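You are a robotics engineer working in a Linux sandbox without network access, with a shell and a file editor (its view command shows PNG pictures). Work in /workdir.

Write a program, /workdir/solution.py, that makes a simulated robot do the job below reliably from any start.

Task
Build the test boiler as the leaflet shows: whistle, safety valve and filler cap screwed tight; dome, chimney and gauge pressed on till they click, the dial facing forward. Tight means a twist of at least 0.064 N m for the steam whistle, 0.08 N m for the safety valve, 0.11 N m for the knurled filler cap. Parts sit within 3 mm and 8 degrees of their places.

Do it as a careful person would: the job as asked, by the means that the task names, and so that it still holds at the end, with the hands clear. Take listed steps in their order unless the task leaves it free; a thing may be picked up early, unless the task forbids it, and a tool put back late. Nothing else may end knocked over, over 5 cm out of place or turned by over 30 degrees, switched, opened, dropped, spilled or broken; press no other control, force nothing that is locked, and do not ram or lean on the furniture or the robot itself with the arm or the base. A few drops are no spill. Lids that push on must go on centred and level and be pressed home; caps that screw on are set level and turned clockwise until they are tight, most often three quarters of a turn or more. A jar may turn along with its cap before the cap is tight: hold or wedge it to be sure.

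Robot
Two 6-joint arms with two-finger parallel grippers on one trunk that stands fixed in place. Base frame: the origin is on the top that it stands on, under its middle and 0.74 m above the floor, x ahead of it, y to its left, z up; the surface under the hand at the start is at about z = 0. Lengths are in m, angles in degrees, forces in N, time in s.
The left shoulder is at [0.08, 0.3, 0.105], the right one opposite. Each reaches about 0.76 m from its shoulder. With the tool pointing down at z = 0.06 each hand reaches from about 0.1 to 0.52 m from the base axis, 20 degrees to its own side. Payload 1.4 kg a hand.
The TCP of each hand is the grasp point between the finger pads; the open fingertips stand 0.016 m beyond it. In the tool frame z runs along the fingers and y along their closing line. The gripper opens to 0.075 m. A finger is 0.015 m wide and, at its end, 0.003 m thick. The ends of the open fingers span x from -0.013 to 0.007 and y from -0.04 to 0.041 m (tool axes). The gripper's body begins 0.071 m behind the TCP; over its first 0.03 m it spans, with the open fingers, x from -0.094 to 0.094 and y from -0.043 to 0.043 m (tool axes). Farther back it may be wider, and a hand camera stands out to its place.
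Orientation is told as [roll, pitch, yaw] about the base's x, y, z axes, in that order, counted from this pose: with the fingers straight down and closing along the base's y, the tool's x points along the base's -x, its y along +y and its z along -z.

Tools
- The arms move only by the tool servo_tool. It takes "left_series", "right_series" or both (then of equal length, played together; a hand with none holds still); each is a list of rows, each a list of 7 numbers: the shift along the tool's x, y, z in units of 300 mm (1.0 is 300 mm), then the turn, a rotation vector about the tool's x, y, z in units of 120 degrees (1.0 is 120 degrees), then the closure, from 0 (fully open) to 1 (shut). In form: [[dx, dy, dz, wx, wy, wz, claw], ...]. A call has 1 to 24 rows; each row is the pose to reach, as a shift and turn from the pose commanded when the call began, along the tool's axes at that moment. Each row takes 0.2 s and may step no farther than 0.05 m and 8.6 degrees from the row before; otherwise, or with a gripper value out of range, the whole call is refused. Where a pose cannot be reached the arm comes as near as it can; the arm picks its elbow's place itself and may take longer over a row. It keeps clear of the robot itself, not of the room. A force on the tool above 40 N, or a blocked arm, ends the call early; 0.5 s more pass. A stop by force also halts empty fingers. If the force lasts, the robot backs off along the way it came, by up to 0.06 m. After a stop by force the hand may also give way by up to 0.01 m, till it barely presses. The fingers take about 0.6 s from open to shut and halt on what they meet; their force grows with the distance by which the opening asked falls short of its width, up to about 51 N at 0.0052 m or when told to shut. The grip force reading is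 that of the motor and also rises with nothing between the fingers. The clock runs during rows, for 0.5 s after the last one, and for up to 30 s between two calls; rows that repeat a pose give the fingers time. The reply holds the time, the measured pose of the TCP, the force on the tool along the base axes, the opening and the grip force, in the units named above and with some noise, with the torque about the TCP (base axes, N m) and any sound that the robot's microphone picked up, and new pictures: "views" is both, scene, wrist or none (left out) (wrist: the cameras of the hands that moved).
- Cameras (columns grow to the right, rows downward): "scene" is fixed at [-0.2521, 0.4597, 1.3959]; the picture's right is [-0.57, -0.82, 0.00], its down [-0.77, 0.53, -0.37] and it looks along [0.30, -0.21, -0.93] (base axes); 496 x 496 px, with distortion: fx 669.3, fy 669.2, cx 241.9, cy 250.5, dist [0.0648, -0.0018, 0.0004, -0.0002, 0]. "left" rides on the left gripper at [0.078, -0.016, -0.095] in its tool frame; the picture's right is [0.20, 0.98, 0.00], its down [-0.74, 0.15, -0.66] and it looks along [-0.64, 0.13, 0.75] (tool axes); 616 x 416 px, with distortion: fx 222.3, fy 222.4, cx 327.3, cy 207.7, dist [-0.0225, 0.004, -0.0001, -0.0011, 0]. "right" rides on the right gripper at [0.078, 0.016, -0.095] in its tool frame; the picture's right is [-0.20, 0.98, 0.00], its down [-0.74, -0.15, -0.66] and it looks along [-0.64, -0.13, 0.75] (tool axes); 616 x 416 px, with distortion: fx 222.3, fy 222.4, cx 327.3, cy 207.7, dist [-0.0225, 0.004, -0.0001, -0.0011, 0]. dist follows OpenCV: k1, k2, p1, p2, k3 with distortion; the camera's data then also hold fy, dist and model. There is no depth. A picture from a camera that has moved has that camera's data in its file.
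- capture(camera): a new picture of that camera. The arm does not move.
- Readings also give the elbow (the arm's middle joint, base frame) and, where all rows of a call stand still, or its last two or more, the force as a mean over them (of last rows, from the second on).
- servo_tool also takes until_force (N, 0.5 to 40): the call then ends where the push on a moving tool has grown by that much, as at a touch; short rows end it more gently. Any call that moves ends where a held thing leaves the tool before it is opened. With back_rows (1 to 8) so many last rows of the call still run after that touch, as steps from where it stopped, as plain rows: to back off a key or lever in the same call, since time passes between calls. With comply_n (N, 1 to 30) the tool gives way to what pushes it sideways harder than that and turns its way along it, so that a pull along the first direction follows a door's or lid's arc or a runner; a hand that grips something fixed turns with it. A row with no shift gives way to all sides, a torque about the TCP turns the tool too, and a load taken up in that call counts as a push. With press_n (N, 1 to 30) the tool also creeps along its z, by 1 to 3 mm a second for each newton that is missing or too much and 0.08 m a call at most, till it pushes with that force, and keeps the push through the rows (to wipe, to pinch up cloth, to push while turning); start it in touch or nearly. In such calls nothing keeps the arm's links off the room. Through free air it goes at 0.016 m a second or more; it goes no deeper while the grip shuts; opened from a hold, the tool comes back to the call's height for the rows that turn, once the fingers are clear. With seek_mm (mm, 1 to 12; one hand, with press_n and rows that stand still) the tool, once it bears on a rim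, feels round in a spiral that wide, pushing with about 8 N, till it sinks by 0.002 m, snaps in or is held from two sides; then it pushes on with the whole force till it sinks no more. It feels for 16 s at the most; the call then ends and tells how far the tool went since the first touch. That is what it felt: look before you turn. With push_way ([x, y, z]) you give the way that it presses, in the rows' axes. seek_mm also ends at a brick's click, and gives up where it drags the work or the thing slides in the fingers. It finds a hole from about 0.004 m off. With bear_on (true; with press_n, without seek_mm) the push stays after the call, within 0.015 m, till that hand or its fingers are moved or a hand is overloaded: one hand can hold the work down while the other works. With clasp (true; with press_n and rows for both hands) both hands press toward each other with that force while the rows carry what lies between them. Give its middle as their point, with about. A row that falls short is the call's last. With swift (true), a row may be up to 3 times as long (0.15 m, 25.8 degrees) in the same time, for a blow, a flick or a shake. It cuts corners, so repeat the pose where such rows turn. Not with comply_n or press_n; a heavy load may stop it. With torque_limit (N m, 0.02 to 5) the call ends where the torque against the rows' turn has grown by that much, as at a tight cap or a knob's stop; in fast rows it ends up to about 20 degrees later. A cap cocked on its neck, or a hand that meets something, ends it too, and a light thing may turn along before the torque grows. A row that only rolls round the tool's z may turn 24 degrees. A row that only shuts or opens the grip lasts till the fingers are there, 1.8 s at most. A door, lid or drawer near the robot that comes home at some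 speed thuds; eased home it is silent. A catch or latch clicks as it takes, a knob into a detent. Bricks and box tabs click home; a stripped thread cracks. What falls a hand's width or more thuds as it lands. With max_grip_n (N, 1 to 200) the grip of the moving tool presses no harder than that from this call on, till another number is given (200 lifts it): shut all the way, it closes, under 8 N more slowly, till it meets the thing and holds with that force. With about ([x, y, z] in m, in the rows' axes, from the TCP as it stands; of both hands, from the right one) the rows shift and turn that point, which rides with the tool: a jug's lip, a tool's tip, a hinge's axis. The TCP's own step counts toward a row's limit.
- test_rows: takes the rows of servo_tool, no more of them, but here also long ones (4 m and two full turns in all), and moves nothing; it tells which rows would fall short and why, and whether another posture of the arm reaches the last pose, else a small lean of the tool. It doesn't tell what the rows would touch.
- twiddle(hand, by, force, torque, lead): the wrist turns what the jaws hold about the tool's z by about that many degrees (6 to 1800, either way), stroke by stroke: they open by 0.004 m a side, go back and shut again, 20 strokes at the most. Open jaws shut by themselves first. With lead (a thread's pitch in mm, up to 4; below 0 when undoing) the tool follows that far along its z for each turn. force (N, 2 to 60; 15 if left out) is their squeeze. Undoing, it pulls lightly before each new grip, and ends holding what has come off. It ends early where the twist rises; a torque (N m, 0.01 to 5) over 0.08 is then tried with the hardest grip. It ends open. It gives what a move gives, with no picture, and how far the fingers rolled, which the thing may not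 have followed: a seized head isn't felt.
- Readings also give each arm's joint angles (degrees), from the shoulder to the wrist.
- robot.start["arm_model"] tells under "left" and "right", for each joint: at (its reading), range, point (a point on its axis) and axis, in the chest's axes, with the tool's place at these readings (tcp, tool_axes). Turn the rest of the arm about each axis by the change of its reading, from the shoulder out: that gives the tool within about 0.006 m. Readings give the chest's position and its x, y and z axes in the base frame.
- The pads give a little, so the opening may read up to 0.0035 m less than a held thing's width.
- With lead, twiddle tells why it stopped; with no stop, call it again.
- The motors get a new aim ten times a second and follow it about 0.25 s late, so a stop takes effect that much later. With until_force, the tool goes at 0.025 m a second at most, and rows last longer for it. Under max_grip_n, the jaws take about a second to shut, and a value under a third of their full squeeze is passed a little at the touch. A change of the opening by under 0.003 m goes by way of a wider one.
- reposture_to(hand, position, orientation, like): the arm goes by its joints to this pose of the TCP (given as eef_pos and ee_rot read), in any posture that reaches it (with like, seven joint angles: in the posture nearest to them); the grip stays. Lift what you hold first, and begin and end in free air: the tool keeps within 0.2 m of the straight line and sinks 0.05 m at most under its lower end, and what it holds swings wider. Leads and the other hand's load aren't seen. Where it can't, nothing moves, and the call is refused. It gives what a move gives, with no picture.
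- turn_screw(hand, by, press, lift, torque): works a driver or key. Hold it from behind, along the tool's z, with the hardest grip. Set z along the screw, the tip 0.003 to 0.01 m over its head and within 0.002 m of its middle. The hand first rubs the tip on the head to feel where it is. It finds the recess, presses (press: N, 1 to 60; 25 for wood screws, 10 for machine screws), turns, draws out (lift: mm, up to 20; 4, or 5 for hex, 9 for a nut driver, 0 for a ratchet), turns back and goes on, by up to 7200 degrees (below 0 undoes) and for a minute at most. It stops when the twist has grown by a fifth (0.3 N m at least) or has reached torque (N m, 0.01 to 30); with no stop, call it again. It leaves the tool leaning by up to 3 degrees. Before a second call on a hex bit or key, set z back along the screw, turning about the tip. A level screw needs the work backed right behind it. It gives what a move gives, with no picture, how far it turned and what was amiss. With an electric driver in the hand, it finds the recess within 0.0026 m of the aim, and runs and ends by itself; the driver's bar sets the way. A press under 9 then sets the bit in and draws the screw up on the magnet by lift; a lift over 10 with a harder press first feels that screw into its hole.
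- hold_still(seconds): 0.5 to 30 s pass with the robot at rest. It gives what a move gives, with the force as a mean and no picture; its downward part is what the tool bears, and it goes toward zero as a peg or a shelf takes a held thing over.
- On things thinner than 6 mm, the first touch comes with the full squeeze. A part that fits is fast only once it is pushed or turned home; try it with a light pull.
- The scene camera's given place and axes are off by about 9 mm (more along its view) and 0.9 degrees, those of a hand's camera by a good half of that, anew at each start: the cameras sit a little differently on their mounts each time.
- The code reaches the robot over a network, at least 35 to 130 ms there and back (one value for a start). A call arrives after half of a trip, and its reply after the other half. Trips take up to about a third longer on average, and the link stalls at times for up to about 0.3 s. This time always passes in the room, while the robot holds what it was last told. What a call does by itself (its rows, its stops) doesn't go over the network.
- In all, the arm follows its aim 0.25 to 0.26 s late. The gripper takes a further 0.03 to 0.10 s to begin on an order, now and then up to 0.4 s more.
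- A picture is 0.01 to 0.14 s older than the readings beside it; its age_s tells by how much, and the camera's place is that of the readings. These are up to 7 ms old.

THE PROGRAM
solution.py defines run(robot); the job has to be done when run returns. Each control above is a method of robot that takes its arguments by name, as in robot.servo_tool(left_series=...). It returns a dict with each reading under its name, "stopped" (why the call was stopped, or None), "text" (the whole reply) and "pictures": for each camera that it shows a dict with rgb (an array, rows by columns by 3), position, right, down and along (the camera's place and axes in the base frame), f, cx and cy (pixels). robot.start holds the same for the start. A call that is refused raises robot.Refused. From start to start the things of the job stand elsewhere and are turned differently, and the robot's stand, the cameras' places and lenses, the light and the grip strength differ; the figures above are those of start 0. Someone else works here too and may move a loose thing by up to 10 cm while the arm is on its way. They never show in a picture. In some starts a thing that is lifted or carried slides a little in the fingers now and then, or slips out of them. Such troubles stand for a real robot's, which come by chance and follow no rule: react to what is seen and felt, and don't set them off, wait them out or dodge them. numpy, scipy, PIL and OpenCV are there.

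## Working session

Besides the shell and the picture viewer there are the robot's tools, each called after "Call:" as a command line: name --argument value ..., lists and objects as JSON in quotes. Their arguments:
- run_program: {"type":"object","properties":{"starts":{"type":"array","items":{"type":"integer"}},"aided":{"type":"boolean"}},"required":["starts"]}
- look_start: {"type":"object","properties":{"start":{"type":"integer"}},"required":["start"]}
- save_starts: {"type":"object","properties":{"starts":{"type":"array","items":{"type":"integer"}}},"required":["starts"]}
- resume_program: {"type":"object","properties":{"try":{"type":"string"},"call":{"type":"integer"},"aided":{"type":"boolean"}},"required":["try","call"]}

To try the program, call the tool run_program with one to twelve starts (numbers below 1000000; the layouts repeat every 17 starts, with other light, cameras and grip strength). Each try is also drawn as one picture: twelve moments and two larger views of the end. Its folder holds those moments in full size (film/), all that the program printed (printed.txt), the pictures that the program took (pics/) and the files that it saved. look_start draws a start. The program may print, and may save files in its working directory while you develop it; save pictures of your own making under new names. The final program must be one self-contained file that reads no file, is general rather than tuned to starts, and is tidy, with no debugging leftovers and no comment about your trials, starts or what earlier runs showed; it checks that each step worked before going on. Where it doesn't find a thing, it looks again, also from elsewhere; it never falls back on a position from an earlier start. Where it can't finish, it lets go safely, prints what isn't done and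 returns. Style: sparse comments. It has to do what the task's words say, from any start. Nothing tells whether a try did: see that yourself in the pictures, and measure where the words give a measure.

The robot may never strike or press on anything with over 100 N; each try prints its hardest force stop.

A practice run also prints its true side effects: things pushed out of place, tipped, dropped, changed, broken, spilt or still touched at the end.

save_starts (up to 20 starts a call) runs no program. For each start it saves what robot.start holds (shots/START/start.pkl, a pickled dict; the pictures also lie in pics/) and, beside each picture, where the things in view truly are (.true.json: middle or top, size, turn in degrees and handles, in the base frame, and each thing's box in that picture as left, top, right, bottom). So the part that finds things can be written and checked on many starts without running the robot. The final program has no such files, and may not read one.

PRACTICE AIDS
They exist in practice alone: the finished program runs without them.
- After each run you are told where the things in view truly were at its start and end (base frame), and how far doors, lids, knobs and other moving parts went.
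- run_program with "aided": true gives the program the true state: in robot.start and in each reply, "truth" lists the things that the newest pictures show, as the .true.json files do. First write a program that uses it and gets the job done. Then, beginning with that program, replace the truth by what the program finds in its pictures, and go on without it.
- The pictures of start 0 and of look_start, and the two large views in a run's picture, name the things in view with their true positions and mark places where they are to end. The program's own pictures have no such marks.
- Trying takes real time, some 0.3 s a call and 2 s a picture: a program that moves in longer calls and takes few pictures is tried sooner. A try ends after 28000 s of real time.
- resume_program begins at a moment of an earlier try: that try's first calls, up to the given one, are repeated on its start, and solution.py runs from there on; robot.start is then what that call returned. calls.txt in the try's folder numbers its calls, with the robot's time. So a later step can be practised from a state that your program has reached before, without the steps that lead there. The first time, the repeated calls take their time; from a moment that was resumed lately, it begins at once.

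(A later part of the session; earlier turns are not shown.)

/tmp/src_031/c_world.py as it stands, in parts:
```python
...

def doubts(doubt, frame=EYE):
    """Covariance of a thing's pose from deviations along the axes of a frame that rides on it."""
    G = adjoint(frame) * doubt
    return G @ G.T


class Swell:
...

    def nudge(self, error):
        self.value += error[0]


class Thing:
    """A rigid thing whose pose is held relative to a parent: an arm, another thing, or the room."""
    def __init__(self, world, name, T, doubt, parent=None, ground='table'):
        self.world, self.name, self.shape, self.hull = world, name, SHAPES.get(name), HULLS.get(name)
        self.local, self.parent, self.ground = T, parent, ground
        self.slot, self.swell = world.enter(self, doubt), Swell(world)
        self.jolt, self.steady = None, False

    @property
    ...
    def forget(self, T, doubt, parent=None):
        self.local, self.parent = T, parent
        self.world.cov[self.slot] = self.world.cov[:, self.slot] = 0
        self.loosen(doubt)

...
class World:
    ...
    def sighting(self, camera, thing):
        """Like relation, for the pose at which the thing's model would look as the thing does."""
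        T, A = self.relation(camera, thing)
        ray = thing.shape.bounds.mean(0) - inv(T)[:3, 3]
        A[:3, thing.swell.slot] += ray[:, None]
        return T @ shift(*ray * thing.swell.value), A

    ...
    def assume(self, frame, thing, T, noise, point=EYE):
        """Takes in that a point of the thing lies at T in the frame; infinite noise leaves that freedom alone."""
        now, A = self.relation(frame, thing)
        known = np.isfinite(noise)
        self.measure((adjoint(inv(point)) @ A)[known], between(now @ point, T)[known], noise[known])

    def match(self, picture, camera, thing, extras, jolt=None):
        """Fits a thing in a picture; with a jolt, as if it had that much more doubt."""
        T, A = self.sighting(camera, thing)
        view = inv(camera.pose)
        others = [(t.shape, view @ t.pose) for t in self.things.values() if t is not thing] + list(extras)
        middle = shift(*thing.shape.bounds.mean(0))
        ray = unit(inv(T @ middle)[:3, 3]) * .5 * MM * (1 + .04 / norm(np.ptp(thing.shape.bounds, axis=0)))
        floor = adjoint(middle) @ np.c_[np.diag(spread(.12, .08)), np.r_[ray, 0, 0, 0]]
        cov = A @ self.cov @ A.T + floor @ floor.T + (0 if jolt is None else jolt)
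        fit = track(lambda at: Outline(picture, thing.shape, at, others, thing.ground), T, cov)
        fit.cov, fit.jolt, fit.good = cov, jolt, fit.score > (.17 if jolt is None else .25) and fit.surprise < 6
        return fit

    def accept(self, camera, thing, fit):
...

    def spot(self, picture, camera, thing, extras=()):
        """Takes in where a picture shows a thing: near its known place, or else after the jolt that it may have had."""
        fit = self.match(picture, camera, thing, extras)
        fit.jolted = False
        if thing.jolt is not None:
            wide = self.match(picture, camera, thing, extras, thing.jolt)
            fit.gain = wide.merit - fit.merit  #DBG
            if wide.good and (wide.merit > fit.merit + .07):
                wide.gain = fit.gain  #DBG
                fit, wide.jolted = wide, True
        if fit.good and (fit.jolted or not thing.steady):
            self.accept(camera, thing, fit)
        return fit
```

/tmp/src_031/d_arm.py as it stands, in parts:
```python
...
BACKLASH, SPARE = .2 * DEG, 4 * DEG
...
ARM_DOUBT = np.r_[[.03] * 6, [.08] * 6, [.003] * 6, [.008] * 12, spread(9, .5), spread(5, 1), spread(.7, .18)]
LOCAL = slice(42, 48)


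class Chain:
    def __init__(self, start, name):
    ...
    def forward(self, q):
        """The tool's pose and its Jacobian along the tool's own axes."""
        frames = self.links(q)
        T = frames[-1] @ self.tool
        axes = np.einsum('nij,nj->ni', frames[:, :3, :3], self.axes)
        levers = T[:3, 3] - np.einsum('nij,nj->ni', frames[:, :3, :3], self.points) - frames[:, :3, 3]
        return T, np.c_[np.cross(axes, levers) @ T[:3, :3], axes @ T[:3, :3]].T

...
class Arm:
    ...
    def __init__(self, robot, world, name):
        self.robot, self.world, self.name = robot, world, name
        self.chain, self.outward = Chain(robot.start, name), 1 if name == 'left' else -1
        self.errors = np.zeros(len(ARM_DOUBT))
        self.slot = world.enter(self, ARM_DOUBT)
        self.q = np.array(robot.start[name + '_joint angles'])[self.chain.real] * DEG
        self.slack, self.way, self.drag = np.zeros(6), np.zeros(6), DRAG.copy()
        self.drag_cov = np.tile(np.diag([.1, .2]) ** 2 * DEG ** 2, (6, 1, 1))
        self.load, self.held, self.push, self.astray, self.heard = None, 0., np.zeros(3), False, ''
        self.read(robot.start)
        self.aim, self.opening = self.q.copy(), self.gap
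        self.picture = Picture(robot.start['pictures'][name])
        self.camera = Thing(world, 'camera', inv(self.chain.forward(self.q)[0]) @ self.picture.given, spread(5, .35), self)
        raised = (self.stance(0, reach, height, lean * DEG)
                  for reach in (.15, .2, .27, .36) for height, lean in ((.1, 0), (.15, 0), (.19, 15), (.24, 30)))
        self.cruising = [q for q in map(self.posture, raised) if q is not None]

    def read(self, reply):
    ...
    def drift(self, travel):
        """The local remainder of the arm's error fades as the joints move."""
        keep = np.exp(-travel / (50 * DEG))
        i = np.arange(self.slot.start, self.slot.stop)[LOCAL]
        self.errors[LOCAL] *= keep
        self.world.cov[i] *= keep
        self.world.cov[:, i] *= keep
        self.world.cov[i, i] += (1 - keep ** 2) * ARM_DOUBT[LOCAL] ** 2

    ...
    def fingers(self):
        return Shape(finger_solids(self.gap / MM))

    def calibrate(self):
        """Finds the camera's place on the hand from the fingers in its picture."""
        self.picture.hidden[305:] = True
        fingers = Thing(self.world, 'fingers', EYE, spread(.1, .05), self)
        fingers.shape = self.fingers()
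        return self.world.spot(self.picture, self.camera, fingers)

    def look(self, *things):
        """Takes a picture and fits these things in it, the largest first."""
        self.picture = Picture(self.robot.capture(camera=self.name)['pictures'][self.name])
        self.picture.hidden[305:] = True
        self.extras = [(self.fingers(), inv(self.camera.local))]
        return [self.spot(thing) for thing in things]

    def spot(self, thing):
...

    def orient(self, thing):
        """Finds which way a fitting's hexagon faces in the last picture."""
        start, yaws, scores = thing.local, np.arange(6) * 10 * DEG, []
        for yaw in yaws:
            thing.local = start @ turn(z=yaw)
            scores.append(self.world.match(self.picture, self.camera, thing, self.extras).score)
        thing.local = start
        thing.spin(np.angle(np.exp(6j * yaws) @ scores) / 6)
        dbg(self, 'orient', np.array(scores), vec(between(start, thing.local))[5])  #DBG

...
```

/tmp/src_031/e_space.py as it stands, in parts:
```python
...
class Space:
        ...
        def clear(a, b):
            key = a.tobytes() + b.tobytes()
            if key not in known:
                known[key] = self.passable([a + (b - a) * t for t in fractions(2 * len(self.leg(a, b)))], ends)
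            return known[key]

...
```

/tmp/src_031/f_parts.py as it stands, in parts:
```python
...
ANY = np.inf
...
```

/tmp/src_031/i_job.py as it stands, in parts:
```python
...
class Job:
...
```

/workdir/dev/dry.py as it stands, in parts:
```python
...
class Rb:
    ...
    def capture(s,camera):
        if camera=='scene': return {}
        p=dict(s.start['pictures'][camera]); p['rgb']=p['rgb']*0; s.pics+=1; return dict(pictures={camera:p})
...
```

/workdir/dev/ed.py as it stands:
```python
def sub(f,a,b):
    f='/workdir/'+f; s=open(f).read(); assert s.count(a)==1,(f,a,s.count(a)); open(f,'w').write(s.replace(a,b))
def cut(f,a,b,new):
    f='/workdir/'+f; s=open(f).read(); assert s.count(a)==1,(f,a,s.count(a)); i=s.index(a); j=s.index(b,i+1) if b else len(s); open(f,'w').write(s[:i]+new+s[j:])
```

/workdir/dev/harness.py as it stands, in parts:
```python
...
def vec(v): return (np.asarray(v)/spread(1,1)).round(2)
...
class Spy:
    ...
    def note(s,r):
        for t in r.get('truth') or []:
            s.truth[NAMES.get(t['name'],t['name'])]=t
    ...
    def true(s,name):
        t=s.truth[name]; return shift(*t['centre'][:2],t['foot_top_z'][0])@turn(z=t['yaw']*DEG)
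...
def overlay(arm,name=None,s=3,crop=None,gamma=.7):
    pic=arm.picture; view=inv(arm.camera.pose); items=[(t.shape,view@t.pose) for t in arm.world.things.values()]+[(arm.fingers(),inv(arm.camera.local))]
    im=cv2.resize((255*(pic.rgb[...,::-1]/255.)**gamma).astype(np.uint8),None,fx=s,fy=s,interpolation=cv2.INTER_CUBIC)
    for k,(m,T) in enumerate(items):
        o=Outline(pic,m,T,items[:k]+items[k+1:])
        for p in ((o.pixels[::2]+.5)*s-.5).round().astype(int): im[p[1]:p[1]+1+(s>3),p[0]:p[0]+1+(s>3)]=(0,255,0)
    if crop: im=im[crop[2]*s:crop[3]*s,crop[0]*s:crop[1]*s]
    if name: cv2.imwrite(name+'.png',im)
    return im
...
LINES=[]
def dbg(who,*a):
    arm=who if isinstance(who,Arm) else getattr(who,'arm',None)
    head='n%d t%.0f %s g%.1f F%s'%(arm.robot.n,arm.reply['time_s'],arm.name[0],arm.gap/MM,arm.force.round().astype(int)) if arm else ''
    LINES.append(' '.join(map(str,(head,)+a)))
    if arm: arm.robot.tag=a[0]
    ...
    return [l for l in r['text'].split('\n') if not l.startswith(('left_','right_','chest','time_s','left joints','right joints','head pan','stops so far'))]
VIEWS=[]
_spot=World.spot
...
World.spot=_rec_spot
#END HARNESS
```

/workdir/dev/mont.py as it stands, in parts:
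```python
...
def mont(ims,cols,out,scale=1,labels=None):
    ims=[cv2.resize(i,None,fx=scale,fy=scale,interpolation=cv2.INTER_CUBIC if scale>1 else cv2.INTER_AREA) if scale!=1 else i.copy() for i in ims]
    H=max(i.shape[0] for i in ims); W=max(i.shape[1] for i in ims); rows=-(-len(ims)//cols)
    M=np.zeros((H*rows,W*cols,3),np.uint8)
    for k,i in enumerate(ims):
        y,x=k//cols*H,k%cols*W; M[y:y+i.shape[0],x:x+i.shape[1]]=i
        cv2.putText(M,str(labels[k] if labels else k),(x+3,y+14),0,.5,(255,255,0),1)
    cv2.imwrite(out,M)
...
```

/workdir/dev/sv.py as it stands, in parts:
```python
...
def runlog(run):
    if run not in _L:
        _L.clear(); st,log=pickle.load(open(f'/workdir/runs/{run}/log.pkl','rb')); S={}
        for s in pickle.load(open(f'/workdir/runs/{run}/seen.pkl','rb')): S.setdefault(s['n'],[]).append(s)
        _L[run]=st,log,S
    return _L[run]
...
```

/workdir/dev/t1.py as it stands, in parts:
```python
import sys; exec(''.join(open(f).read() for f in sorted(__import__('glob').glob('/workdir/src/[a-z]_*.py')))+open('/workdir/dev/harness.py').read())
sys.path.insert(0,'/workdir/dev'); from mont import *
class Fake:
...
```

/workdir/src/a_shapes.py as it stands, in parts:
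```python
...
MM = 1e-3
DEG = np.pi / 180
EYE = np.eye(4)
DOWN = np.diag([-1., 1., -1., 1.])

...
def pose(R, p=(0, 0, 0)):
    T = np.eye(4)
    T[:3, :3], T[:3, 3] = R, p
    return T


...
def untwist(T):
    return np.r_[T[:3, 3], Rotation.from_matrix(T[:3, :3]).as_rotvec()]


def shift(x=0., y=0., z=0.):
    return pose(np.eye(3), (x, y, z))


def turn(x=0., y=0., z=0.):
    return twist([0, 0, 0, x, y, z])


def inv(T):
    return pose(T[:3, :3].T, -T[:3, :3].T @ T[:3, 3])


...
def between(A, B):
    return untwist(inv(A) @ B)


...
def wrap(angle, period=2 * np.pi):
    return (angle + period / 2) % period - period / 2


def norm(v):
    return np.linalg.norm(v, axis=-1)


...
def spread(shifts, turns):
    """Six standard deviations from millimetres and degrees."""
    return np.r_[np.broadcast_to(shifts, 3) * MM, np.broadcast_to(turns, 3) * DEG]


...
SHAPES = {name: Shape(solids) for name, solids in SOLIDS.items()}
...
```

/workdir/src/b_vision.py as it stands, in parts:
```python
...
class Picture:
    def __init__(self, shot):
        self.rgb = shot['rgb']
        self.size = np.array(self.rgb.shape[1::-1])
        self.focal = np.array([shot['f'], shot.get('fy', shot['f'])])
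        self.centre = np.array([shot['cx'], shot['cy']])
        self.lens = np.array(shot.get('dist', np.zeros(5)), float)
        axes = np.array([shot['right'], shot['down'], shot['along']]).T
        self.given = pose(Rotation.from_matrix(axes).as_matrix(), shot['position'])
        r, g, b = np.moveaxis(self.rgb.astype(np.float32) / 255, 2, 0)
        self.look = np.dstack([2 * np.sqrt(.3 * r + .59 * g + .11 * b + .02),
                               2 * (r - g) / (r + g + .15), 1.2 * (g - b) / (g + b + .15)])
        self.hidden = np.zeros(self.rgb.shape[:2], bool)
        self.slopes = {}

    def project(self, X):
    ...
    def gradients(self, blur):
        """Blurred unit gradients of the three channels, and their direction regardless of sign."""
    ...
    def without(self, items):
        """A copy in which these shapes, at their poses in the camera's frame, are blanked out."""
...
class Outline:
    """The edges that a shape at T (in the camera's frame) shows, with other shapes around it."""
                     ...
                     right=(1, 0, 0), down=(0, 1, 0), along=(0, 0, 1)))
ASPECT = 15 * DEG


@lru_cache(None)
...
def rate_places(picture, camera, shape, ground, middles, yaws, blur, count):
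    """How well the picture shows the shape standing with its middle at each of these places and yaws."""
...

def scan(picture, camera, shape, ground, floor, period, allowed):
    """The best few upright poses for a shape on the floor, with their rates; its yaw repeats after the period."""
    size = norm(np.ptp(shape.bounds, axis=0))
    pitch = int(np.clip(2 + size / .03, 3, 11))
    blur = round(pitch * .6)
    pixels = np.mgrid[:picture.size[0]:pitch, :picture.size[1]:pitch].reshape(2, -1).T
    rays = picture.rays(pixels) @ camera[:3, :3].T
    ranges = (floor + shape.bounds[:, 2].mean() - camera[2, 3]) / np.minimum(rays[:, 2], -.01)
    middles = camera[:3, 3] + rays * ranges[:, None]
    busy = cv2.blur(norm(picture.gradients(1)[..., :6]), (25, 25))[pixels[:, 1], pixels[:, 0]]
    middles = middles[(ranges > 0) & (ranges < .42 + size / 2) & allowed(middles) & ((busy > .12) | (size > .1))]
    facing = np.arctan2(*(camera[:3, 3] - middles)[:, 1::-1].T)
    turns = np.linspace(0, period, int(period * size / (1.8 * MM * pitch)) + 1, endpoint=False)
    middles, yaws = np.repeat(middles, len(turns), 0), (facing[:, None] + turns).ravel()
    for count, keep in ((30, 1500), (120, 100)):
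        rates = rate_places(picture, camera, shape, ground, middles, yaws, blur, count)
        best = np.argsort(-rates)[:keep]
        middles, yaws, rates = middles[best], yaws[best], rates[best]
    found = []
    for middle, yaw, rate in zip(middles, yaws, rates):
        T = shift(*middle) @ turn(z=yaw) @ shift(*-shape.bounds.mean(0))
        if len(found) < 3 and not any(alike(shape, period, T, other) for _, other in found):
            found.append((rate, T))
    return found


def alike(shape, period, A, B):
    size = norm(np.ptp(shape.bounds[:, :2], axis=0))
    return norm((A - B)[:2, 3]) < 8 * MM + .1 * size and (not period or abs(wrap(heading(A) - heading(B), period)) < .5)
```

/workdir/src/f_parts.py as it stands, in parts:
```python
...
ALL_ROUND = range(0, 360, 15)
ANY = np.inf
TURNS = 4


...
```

View /workdir/v/scenes.png

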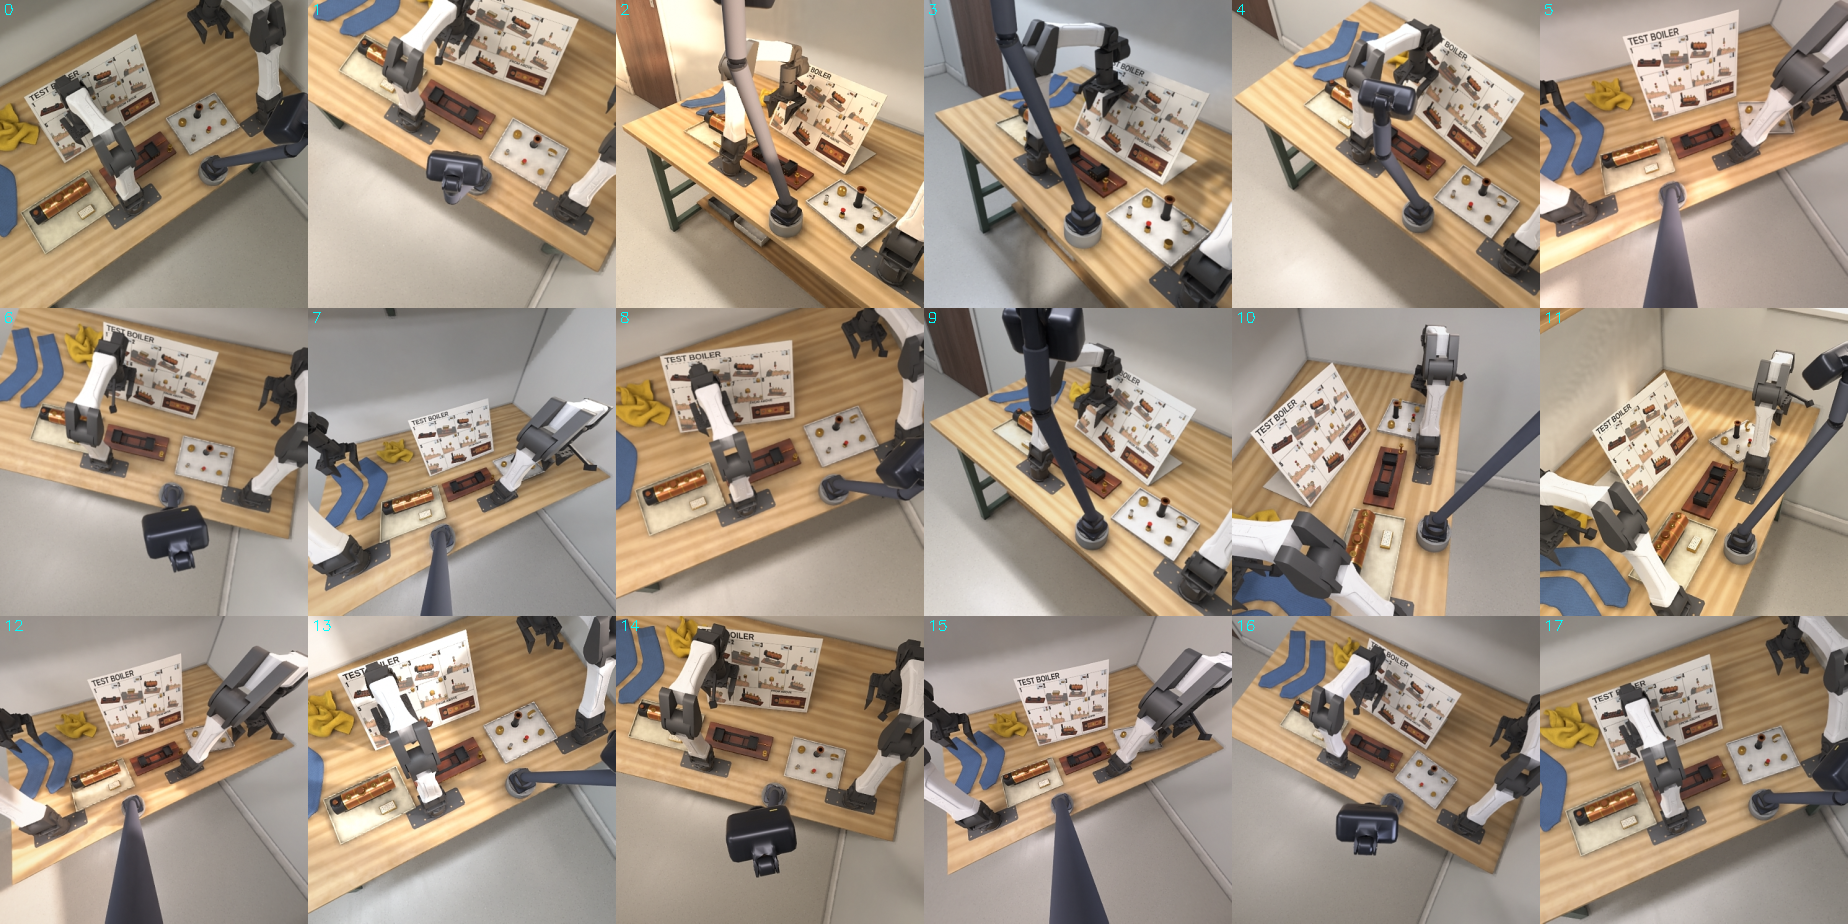

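```bash
cd /workdir; cat > /tmp/e2.py <<'E'
exec(open('/workdir/dev/ed.py').read())
cut('src/b_vision.py','def scan(','def alike(','''def scan(picture, camera, shape, ground, period, allowed):
    """The best few poses for a shape that stands on the ground, with their rates; its yaw repeats after the period."""
    size, radius = norm(np.ptp(shape.bounds, axis=0)), np.ptp(shape.bounds[:, 0]) / 2
    grain = 1.2 * camera[2, 3] / picture.focal[0]
    pitch = int(np.clip(2.3 + size / grain / 28, 3, 11))
    pixels = np.mgrid[:picture.size[0]:pitch, :picture.size[1]:pitch].reshape(2, -1).T
    rays = picture.rays(pixels) @ camera[:3, :3].T
    ranges = (FLOORS[ground] + shape.bounds[:, 2].mean() - camera[2, 3]) / np.minimum(rays[:, 2], -.01)
    middles = camera[:3, 3] + rays * ranges[:, None]
    busy = cv2.blur(norm(picture.gradients(1)[..., :6]), (6 * pitch, 6 * pitch))[pixels[:, 1], pixels[:, 0]]
    middles = middles[(ranges > 0) & (ranges < picture.focal[0] * (1.9 + 3 * size) * MM) & allowed(middles) & (busy > .1)]
    facing = np.arctan2(*(camera[:3, 3] - middles)[:, 1::-1].T)
    turns = np.linspace(0, period, int(period * radius / (1.6 * grain * pitch)) + 1, endpoint=False)
    middles, yaws = np.repeat(middles, len(turns), 0), (facing[:, None] + turns).ravel()
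    for count, keep in ((24, 1500), (120, 100)):
        rates = rate_places(picture, camera, shape, ground, middles, yaws, round(pitch * .6), count)
        best = np.argsort(-rates)[:keep]
        middles, yaws, rates = middles[best], yaws[best], rates[best]
    found = []
    for middle, yaw, rate in zip(middles, yaws, rates):
        T = shift(*middle) @ turn(z=yaw) @ shift(*-shape.bounds.mean(0))
        if len(found) < 3 and not any(alike(shape, period, T, other) for _, other in found):
            found.append((rate, T))
    return found


''')
sub('src/b_vision.py',"ASPECT = 15 * DEG\n","ASPECT = 15 * DEG\nFLOORS = dict(table=0., tray=4 * MM)\n")
sub('src/c_world.py','''    def nudge(self, error):
        for member in self.members:''','''    def snapshot(self):
        return self.cov.copy(), [(member, dict(vars(member))) for member in self.members]

    def restore(self, snapshot):
        self.cov = snapshot[0].copy()
        for member, values in snapshot[1]:
            vars(member).update(values)

    def nudge(self, error):
        for member in self.members:''')
cut('src/c_world.py','    def match(self','        middle = shift(','''    def match(self, view, thing, jolt=None):
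        """Fits a thing in a view; with a jolt, as if it had that much more doubt."""
        (T, A), others = self.sighting(view.camera, thing), view.scenery(thing)
''')
sub('src/c_world.py','Outline(picture, thing.shape, at, others','Outline(view.picture, thing.shape, at, others')
cut('src/c_world.py','    def spot(self',None,'''    def spot(self, view, thing):
        """Takes in where a view shows a thing: near its known place, or else after the jolt that it may have had."""
        fit = self.match(view, thing)
        fit.jolted = False
        if thing.jolt is not None:
            wide = self.match(view, thing, thing.jolt)
            fit.gain = wide.merit - fit.merit  #DBG
            if wide.good and (wide.merit > fit.merit + .07):
                wide.gain = fit.gain  #DBG
                fit, wide.jolted = wide, True
        if fit.good and (fit.jolted or not thing.steady):
            self.accept(view.camera, thing, fit)
        return fit

    def follow_up(self, thing, lead, seen, views):
        """Takes the thing to be where one view suggests, and sums up how well all views bear that out."""
        evidence = 0.
        for view in [lead] + [view for view in views if view is not lead]:
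            with view.recalled():
                if view is lead:
                    thing.forget(view.camera.pose @ seen, spread((200, 200, .3), (.1, .1, 90 if thing.period else 3)))
                    self.assume(view.camera, thing, seen, spread((4, 4, ANY), (ANY, ANY, 6)))
                fit = self.match(view, thing)
                gain = (fit.merit - PLAUSIBLE) * min(fit.count / (50 + 1500 * np.ptp(thing.shape.bounds[:, 0])), 1)
                evidence += gain if fit.count > 20 else 0
                TRACE.append('%d/%d' % (100 * fit.merit, fit.count) if fit.count else '-')  #DBG
                if fit.good and gain > 0:
                    self.accept(view.camera, thing, fit)
                elif view is lead:
                    return -1.
        return evidence

    def find(self, thing, views, allowed, witnesses=()):
        """Searches the views for a thing that stands upright at an allowed place, and tells whether it is there."""
        self.things.pop(thing.name, None)
        leads = []
        for view in views:
            with view.recalled():
                picture, camera = view.picture.without(view.scenery(thing)), view.camera.pose
                leads += [(rate, view, inv(camera) @ T, T) for rate, T in scan(picture, camera, thing.shape, thing.ground, thing.period, allowed)]
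        before, best, most, tried = self.snapshot(), None, .1, []
        leads.sort(key=lambda lead: -lead[0])
        for rate, view, seen, T in leads:
            if len(tried) >= 4 or rate < .7 * leads[0][0] and best:
                break
            if any(alike(thing.shape, 0, T, other) for other in tried):
                continue
            tried.append(T)
            for yaw in (0, np.pi) if thing.period > np.pi else (0,):
                TRACE.clear()  #DBG
                evidence = self.follow_up(thing, view, seen @ turn(z=yaw), [*views, *witnesses])
                dbg(None, 'lead', thing.name, '%.2f' % rate, vec(untwist(thing.pose))[[0, 1, 5]].round(), 'ev %.2f' % evidence, *TRACE)  #DBG
                if evidence > most:
                    best, most = self.snapshot(), evidence
                self.restore(before)
        if best:
            self.restore(best)
            self.things[thing.name] = thing
        return bool(best)


class View:
    """A picture, with its camera and with the arm as it stood then."""

    def __init__(self, camera, picture, extras=()):
        self.camera, self.picture, self.extras, self.arm = camera, picture, list(extras), camera.parent
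        self.joints = self.arm and (self.arm.q, self.arm.slack)

    def scenery(self, but):
        """All other shapes, with their poses in the camera's frame."""
        back = inv(self.camera.pose)
        return [(t.shape, back @ t.pose) for t in self.camera.world.things.values() if t is not but] + self.extras

    @contextmanager
    def recalled(self):
        now = self.arm and self.arm.imagine(*self.joints)
        yield
        if self.arm:
            self.arm.imagine(*now)

''')
sub('src/c_world.py',"def doubts(doubt","PLAUSIBLE = .25\n# After how many degrees a thing looks the same again; the others are round.\nPERIODS = dict(leaflet=360, firebox=360, barrel=360, burner=180, gauge=360)\n\n\ndef doubts(doubt")
sub('src/c_world.py',"        self.jolt, self.steady = None, False\n","        self.jolt, self.steady, self.period = None, False, PERIODS.get(name, 0) * DEG\n")
sub('src/a_shapes.py',"EYE = np.eye(4)\n","ANY = np.inf\nEYE = np.eye(4)\n")
sub('src/f_parts.py',"ANY = np.inf\n","")
sub('src/d_arm.py',"        self.errors[LOCAL] *= keep\n","        self.errors = np.r_[self.errors[:LOCAL.start], keep * self.errors[LOCAL]]\n")
sub('src/d_arm.py',"""    def nudge(self, error):
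        self.errors += error
""","""    def imagine(self, q, slack):
        \"\"\"Takes the arm to stand otherwise, without moving it, and tells how it stood.\"\"\"
        before = self.q, self.slack
        self.drift(norm(q - self.q))
        self.q, self.slack = q, slack
        return before

    def nudge(self, error):
        self.errors = self.errors + error
""")
sub('src/d_arm.py',"""        self.picture = Picture(robot.start['pictures'][name])
        self.camera = Thing(world, 'camera', inv(self.chain.forward(self.q)[0]) @ self.picture.given, spread(5, .35), self)
""","""        picture = Picture(robot.start['pictures'][name], LAST_ROW)
        self.camera = Thing(world, 'camera', inv(self.chain.forward(self.q)[0]) @ picture.given, spread(5, .35), self)
        self.view = View(self.camera, picture)
""")
cut('src/d_arm.py',"        self.picture.hidden[305:] = True\n        fingers","    def orient(","""        fingers = Thing(self.world, 'fingers', EYE, spread(.1, .05), self)
        fingers.shape = self.fingers()
        return self.world.spot(self.view, fingers)

    def look(self, *things):
        \"\"\"Takes a picture and fits these things in it, the largest first.\"\"\"
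        picture = Picture(self.robot.capture(camera=self.name)['pictures'][self.name], LAST_ROW)
        self.view = View(self.camera, picture, [(self.fingers(), inv(self.camera.local))])
        return [self.world.spot(self.view, thing) for thing in things]

""")
sub('src/d_arm.py',"self.world.match(self.picture, self.camera, thing, self.extras)","self.world.match(self.view, thing)")
sub('src/d_arm.py',"LOCAL = slice(42, 48)\n","LOCAL = slice(42, 48)\n# Below this row a hand's camera sees only the gripper.\nLAST_ROW = 305\n")
sub('src/b_vision.py',"    def __init__(self, shot):","    def __init__(self, shot, last_row=9999):")
sub('src/b_vision.py',"        self.hidden = np.zeros(self.rgb.shape[:2], bool)\n        self.slopes = {}\n","        self.hidden, self.slopes = np.zeros(self.rgb.shape[:2], bool), {}\n        self.hidden[last_row:] = True\n")
cut('dev/harness.py',"VIEWS=[]","#END HARNESS",'''TRACE=[]
SEEN=[]
_spot=World.spot
def _rec_spot(self,v,thing,*args,**kw):
    fit=_spot(self,v,thing,*args,**kw); camera=v.camera; view=inv(camera.pose); a=camera.parent
    if a is not None and hasattr(a.robot,'n'):
        SEEN.append(dict(n=a.robot.n,arm=a.name,name=thing.name,T=fit.T,score=fit.score,cam=camera.pose,local=camera.local,gap=a.gap,q=a.q,slack=a.slack,ground=thing.ground,swell=thing.swell.value,
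            held=isinstance(thing.parent,Arm),poses={t.name:view@t.pose for t in self.things.values()},parents={t.name:t.parent and t.parent.name for t in self.things.values()}))
    return fit
World.spot=_rec_spot
''')
sub('dev/harness.py',"pic=arm.picture;","pic=arm.view.picture;")
E
python3 /tmp/e2.py; cat > dev/det.py <<'E'
# offline detection on run-031 views
exec(open('/workdir/dev/sv.py').read())
def views031(run):
    st,log,S=runlog(run); rb=Spy(Fake(st)); job=Job(rb); V=[]
    for k,(call,kw,r,tag) in enumerate(log):
        rb.note(r); rb.n=k+1
        if call=='servo_tool':
            a=job.arms[0 if 'left_series' in kw else 1]; q=a.q; a.read(r); a.slack=np.clip(a.slack+(a.q-q)/BACKLASH,-1,1)
        if call=='capture' and kw['camera']!='scene':
            a=job.arms[kw['camera']=='right']; V.append(View(a.camera,picture(run,k+1),[(a.fingers(),inv(a.camera.local))]))
    p=Picture(st['pictures']['scene']); S=View(Thing(job.world,'camera',p.given,spread((9,9,14),.9)),p)
    return rb,job,V,S
E
cat > /tmp/d2.py <<'E'
exec(open('/workdir/dev/det.py').read())
for run in sys.argv[1:]:
    rb,job,V,S=views031(run); w=job.world; V=[V[k] for k in (0,3,1,5,7,10,8,12)]
    for name in ('firebox','barrel','leaflet','burner','chimney','dome','valve','whistle','cap','gauge'):
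        t0=time.time(); LINES.clear(); tr=rb.true(name)
        t=Thing(w,name,EYE,spread(1,1),ground='table' if name in('firebox','leaflet') else 'tray')
        al=lambda m:(m[:,0]>.07)&(m[:,0]<.7)&(abs(m[:,1])<.8)
        ok=w.find(t,[S],al,V) if name=='leaflet' else w.find(t,V,al)
        e=vec(between(tr,t.pose))
        print('%-8s %s %.1fs err'%(name,ok,time.time()-t0),e[:2].round(),round(wrap(e[5]*DEG,t.period)/DEG) if t.period else '',flush=True)
        for l in LINES: print('     ',l.split(None,2)[2])
E
export OMP_NUM_THREADS=1; python3 /tmp/d2.py 031_start62 > /tmp/o1 & python3 /tmp/d2.py 031_start64 > /tmp/o2; wait; cat /tmp/o1 /tmp/o2
```

```text
firebox  True 10.8s err [-4. 15.] 2
      0.85 [ 200. -201.  -88.] ev 1.60 49/1653 - - - 58/1651 60/2017 60/1019 55/1754
      0.85 [ 200. -188.   91.] ev 1.09 34/1716 - - - 51/1526 50/2045 53/796 44/1691
      0.70 [ 202. -271.  -83.] ev -1.00 31/1751
      0.70 [ 202. -271.   97.] ev -1.00 21/1519
barrel   True 19.4s err [-6.  4.] 2
      0.62 [211. 101. -88.] ev 0.60 26/1307 32/1458 48/118 40/1194 - - - 52/1342
      0.62 [217. 107.  94.] ev -1.00 18/1304
leaflet  False 1.1s err [-200. -479.] 95
      0.28 [ 162. -244.   83.] ev -1.00 13/289
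      0.28 [ 162. -244.  -97.] ev -1.00 12/330
      0.24 [183. 182. -89.] ev 0.02 28/366 -2/165 18/234 22/191 33/370 44/65 22/92 - 33/263
      0.24 [163. 170.  94.] ev -1.00 22/343
burner   True 4.2s err [-4.  6.] 2
      0.41 [139.  49. -88.] ev 0.42 53/542 - - - 39/474 - - -
chimney  True 1.2s err [-13.  19.] 
      1.02 [ 234. -522.  109.] ev 1.09 66/386 - - - - 66/261 - 72/53
dome     True 1.2s err [-13.  17.] 
      1.05 [ 260. -462.  121.] ev 1.38 64/117 - - - - 69/91 75/36 65/92
valve    True 1.2s err [-11.  19.] 
      0.72 [ 164. -491.   93.] ev 0.78 50/214 - - - - 48/135 54/119 -
whistle  True 1.2s err [-11.  16.] 
      0.68 [ 189. -431.  106.] ev 1.27 54/180 - - - - 59/122 60/114 52/84
cap      True 1.2s err [-10.  20.] 
      0.81 [ 136. -552.   90.] ev 0.56 53/81 - - - - - 60/69 -
gauge    True 6.7s err [-13.  21.] 3
      0.67 [ 207. -583. -112.] ev 0.98 64/242 - - - - 57/193 62/70 -
      0.67 [ 207. -583.   70.] ev 0.54 52/165 - - - - 42/122 44/47 -
      0.48 [286. 581.  47.] ev -0.23 26/164 0/129 - - - - - -
      0.48 [ 284.  579. -128.] ev -1.00 17/144
firebox  True 10.3s err [-0. -3.] 1
      0.80 [182. 195. -89.] ev 1.51 54/2119 54/1907 58/924 50/1704 - - - 58/1659
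      0.80 [182. 202.  92.] ev 0.82 35/2215 38/2013 35/1050 38/1676 - - - 57/1418
barrel   True 19.0s err [-1. -9.] 1
      0.68 [198. 496. -89.] ev 0.52 28/1461 32/1122 44/374 46/493 - - - -
      0.68 [198. 495.  90.] ev -1.00 19/1387
      0.48 [201. 461.  91.] ev -1.00 15/1086
      0.48 [201. 461. -89.] ev -1.00 15/1102
leaflet  True 1.4s err [ 5. 15.] 179
      0.45 [454. 177. -97.] ev -1.00 42/463
      0.45 [447. 182.  86.] ev 0.92 35/465 60/236 67/271 66/250 54/225 42/223 51/208 - 70/262
      0.34 [ 456. -105.  -90.] ev -1.00 13/448
      0.34 [ 456. -105.   90.] ev -1.00 12/426
      0.33 [177. 421. -99.] ev -1.00 24/602
      0.33 [177. 421.  81.] ev -1.00 13/677
burner   True 4.6s err [-3. 12.] -1
      0.34 [145. 448. -91.] ev 0.26 34/541 33/357 25/376 62/23 - - - -
      0.29 [130. 367.  11.] ev -1.00 22/408
      0.27 [208. 364.  -2.] ev -1.00 23/343
      0.26 [189. 366. -17.] ev -1.00 19/399
chimney  True 1.3s err [2. 6.] 
      1.05 [ 219. -107. -135.] ev 1.71 71/458 - - - 64/339 69/363 - 64/190
dome     True 1.3s err [1. 7.] 
      1.06 [220. -40. 149.] ev 0.89 58/138 - - - - 58/62 - 58/135
valve    True 1.2s err [0. 5.] 
      0.88 [ 142. -105.  108.] ev 0.45 43/177 - - - - - - 52/149
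whistle  True 1.2s err [-0.  6.] 
      0.54 [143. -39. 124.] ev 0.41 42/148 - - - - - - 48/146
      0.41 [ 217. -172.  121.] ev -1.00 20/146
cap      True 1.2s err [0. 4.] 
      0.97 [ 141. -171.  108.] ev 0.50 54/93 - - - 47/125 - 21/41 -
gauge    True 5.9s err [3. 6.] -1
      0.84 [ 219. -174.  -91.] ev 1.32 64/236 - - - 53/263 61/251 - 52/177
      0.84 [ 219. -173.   89.] ev 0.65 46/151 - - - 37/165 46/183 - 34/114
```

```bash
cd /workdir; export OMP_NUM_THREADS=1; cat > /tmp/v3.py <<'E'
exec(open('/workdir/dev/det.py').read())
ims=[]
for run in ('62','64','65','66','70','71'):
    rb,job,V,S=views031('031_start'+run); pic=S.picture
    im=cv2.resize(pic.rgb[...,::-1].copy(),None,fx=1.3,fy=1.3)
    for n in('leaflet','firebox','barrel'):
        o=Outline(pic,SHAPES[n],inv(S.camera.pose)@rb.true(n))
        for p in (o.pixels*1.3).astype(int): im[p[1],p[0]]=(0,255,0)
    ims.append(im); print(rb.truth['leaflet'],S.camera.pose[:3,3],pic.focal)
mont(ims,3,'/workdir/v/a.png')
E
python3 /tmp/v3.py
```

```text
{'name': 'boiler leaflet', 'centre': [0.46, -0.241, 0.133], 'size': [0.42, 0.193, 0.265], 'yaw': -95.0, 'tilt': 0, 'foot_top_z': [0.0, 0.265]} [-0.09 -0.03  0.62] [194.8 194.7]
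{'name': 'boiler leaflet', 'centre': [0.433, 0.188, 0.133], 'size': [0.42, 0.193, 0.265], 'yaw': -93.0, 'tilt': 0, 'foot_top_z': [0.0, 0.265]} [-0.07  0.67  0.96] [504.5 504.4]
{'name': 'boiler leaflet', 'centre': [0.441, 0.172, 0.133], 'size': [0.42, 0.193, 0.265], 'yaw': -82.0, 'tilt': 0, 'foot_top_z': [0.0, 0.265]} [-0.19 -0.02  1.06] [498.5 498.4]
{'name': 'boiler leaflet', 'centre': [0.43, -0.214, 0.133], 'size': [0.42, 0.193, 0.265], 'yaw': -96.0, 'tilt': 0, 'foot_top_z': [0.0, 0.265]} [-0.54 -0.75  0.53] [450. 450.]
{'name': 'boiler leaflet', 'centre': [0.438, 0.175, 0.133], 'size': [0.42, 0.193, 0.265], 'yaw': -98.0, 'tilt': 0, 'foot_top_z': [0.0, 0.265]} [-0.28  0.89  1.18] [669.3 669.2]
{'name': 'boiler leaflet', 'centre': [0.405, 0.199, 0.133], 'size': [0.42, 0.193, 0.265], 'yaw': -88.0, 'tilt': 0, 'foot_top_z': [0.0, 0.265]} [-0.29  0.39  1.4 ] [669.3 669.2]
```

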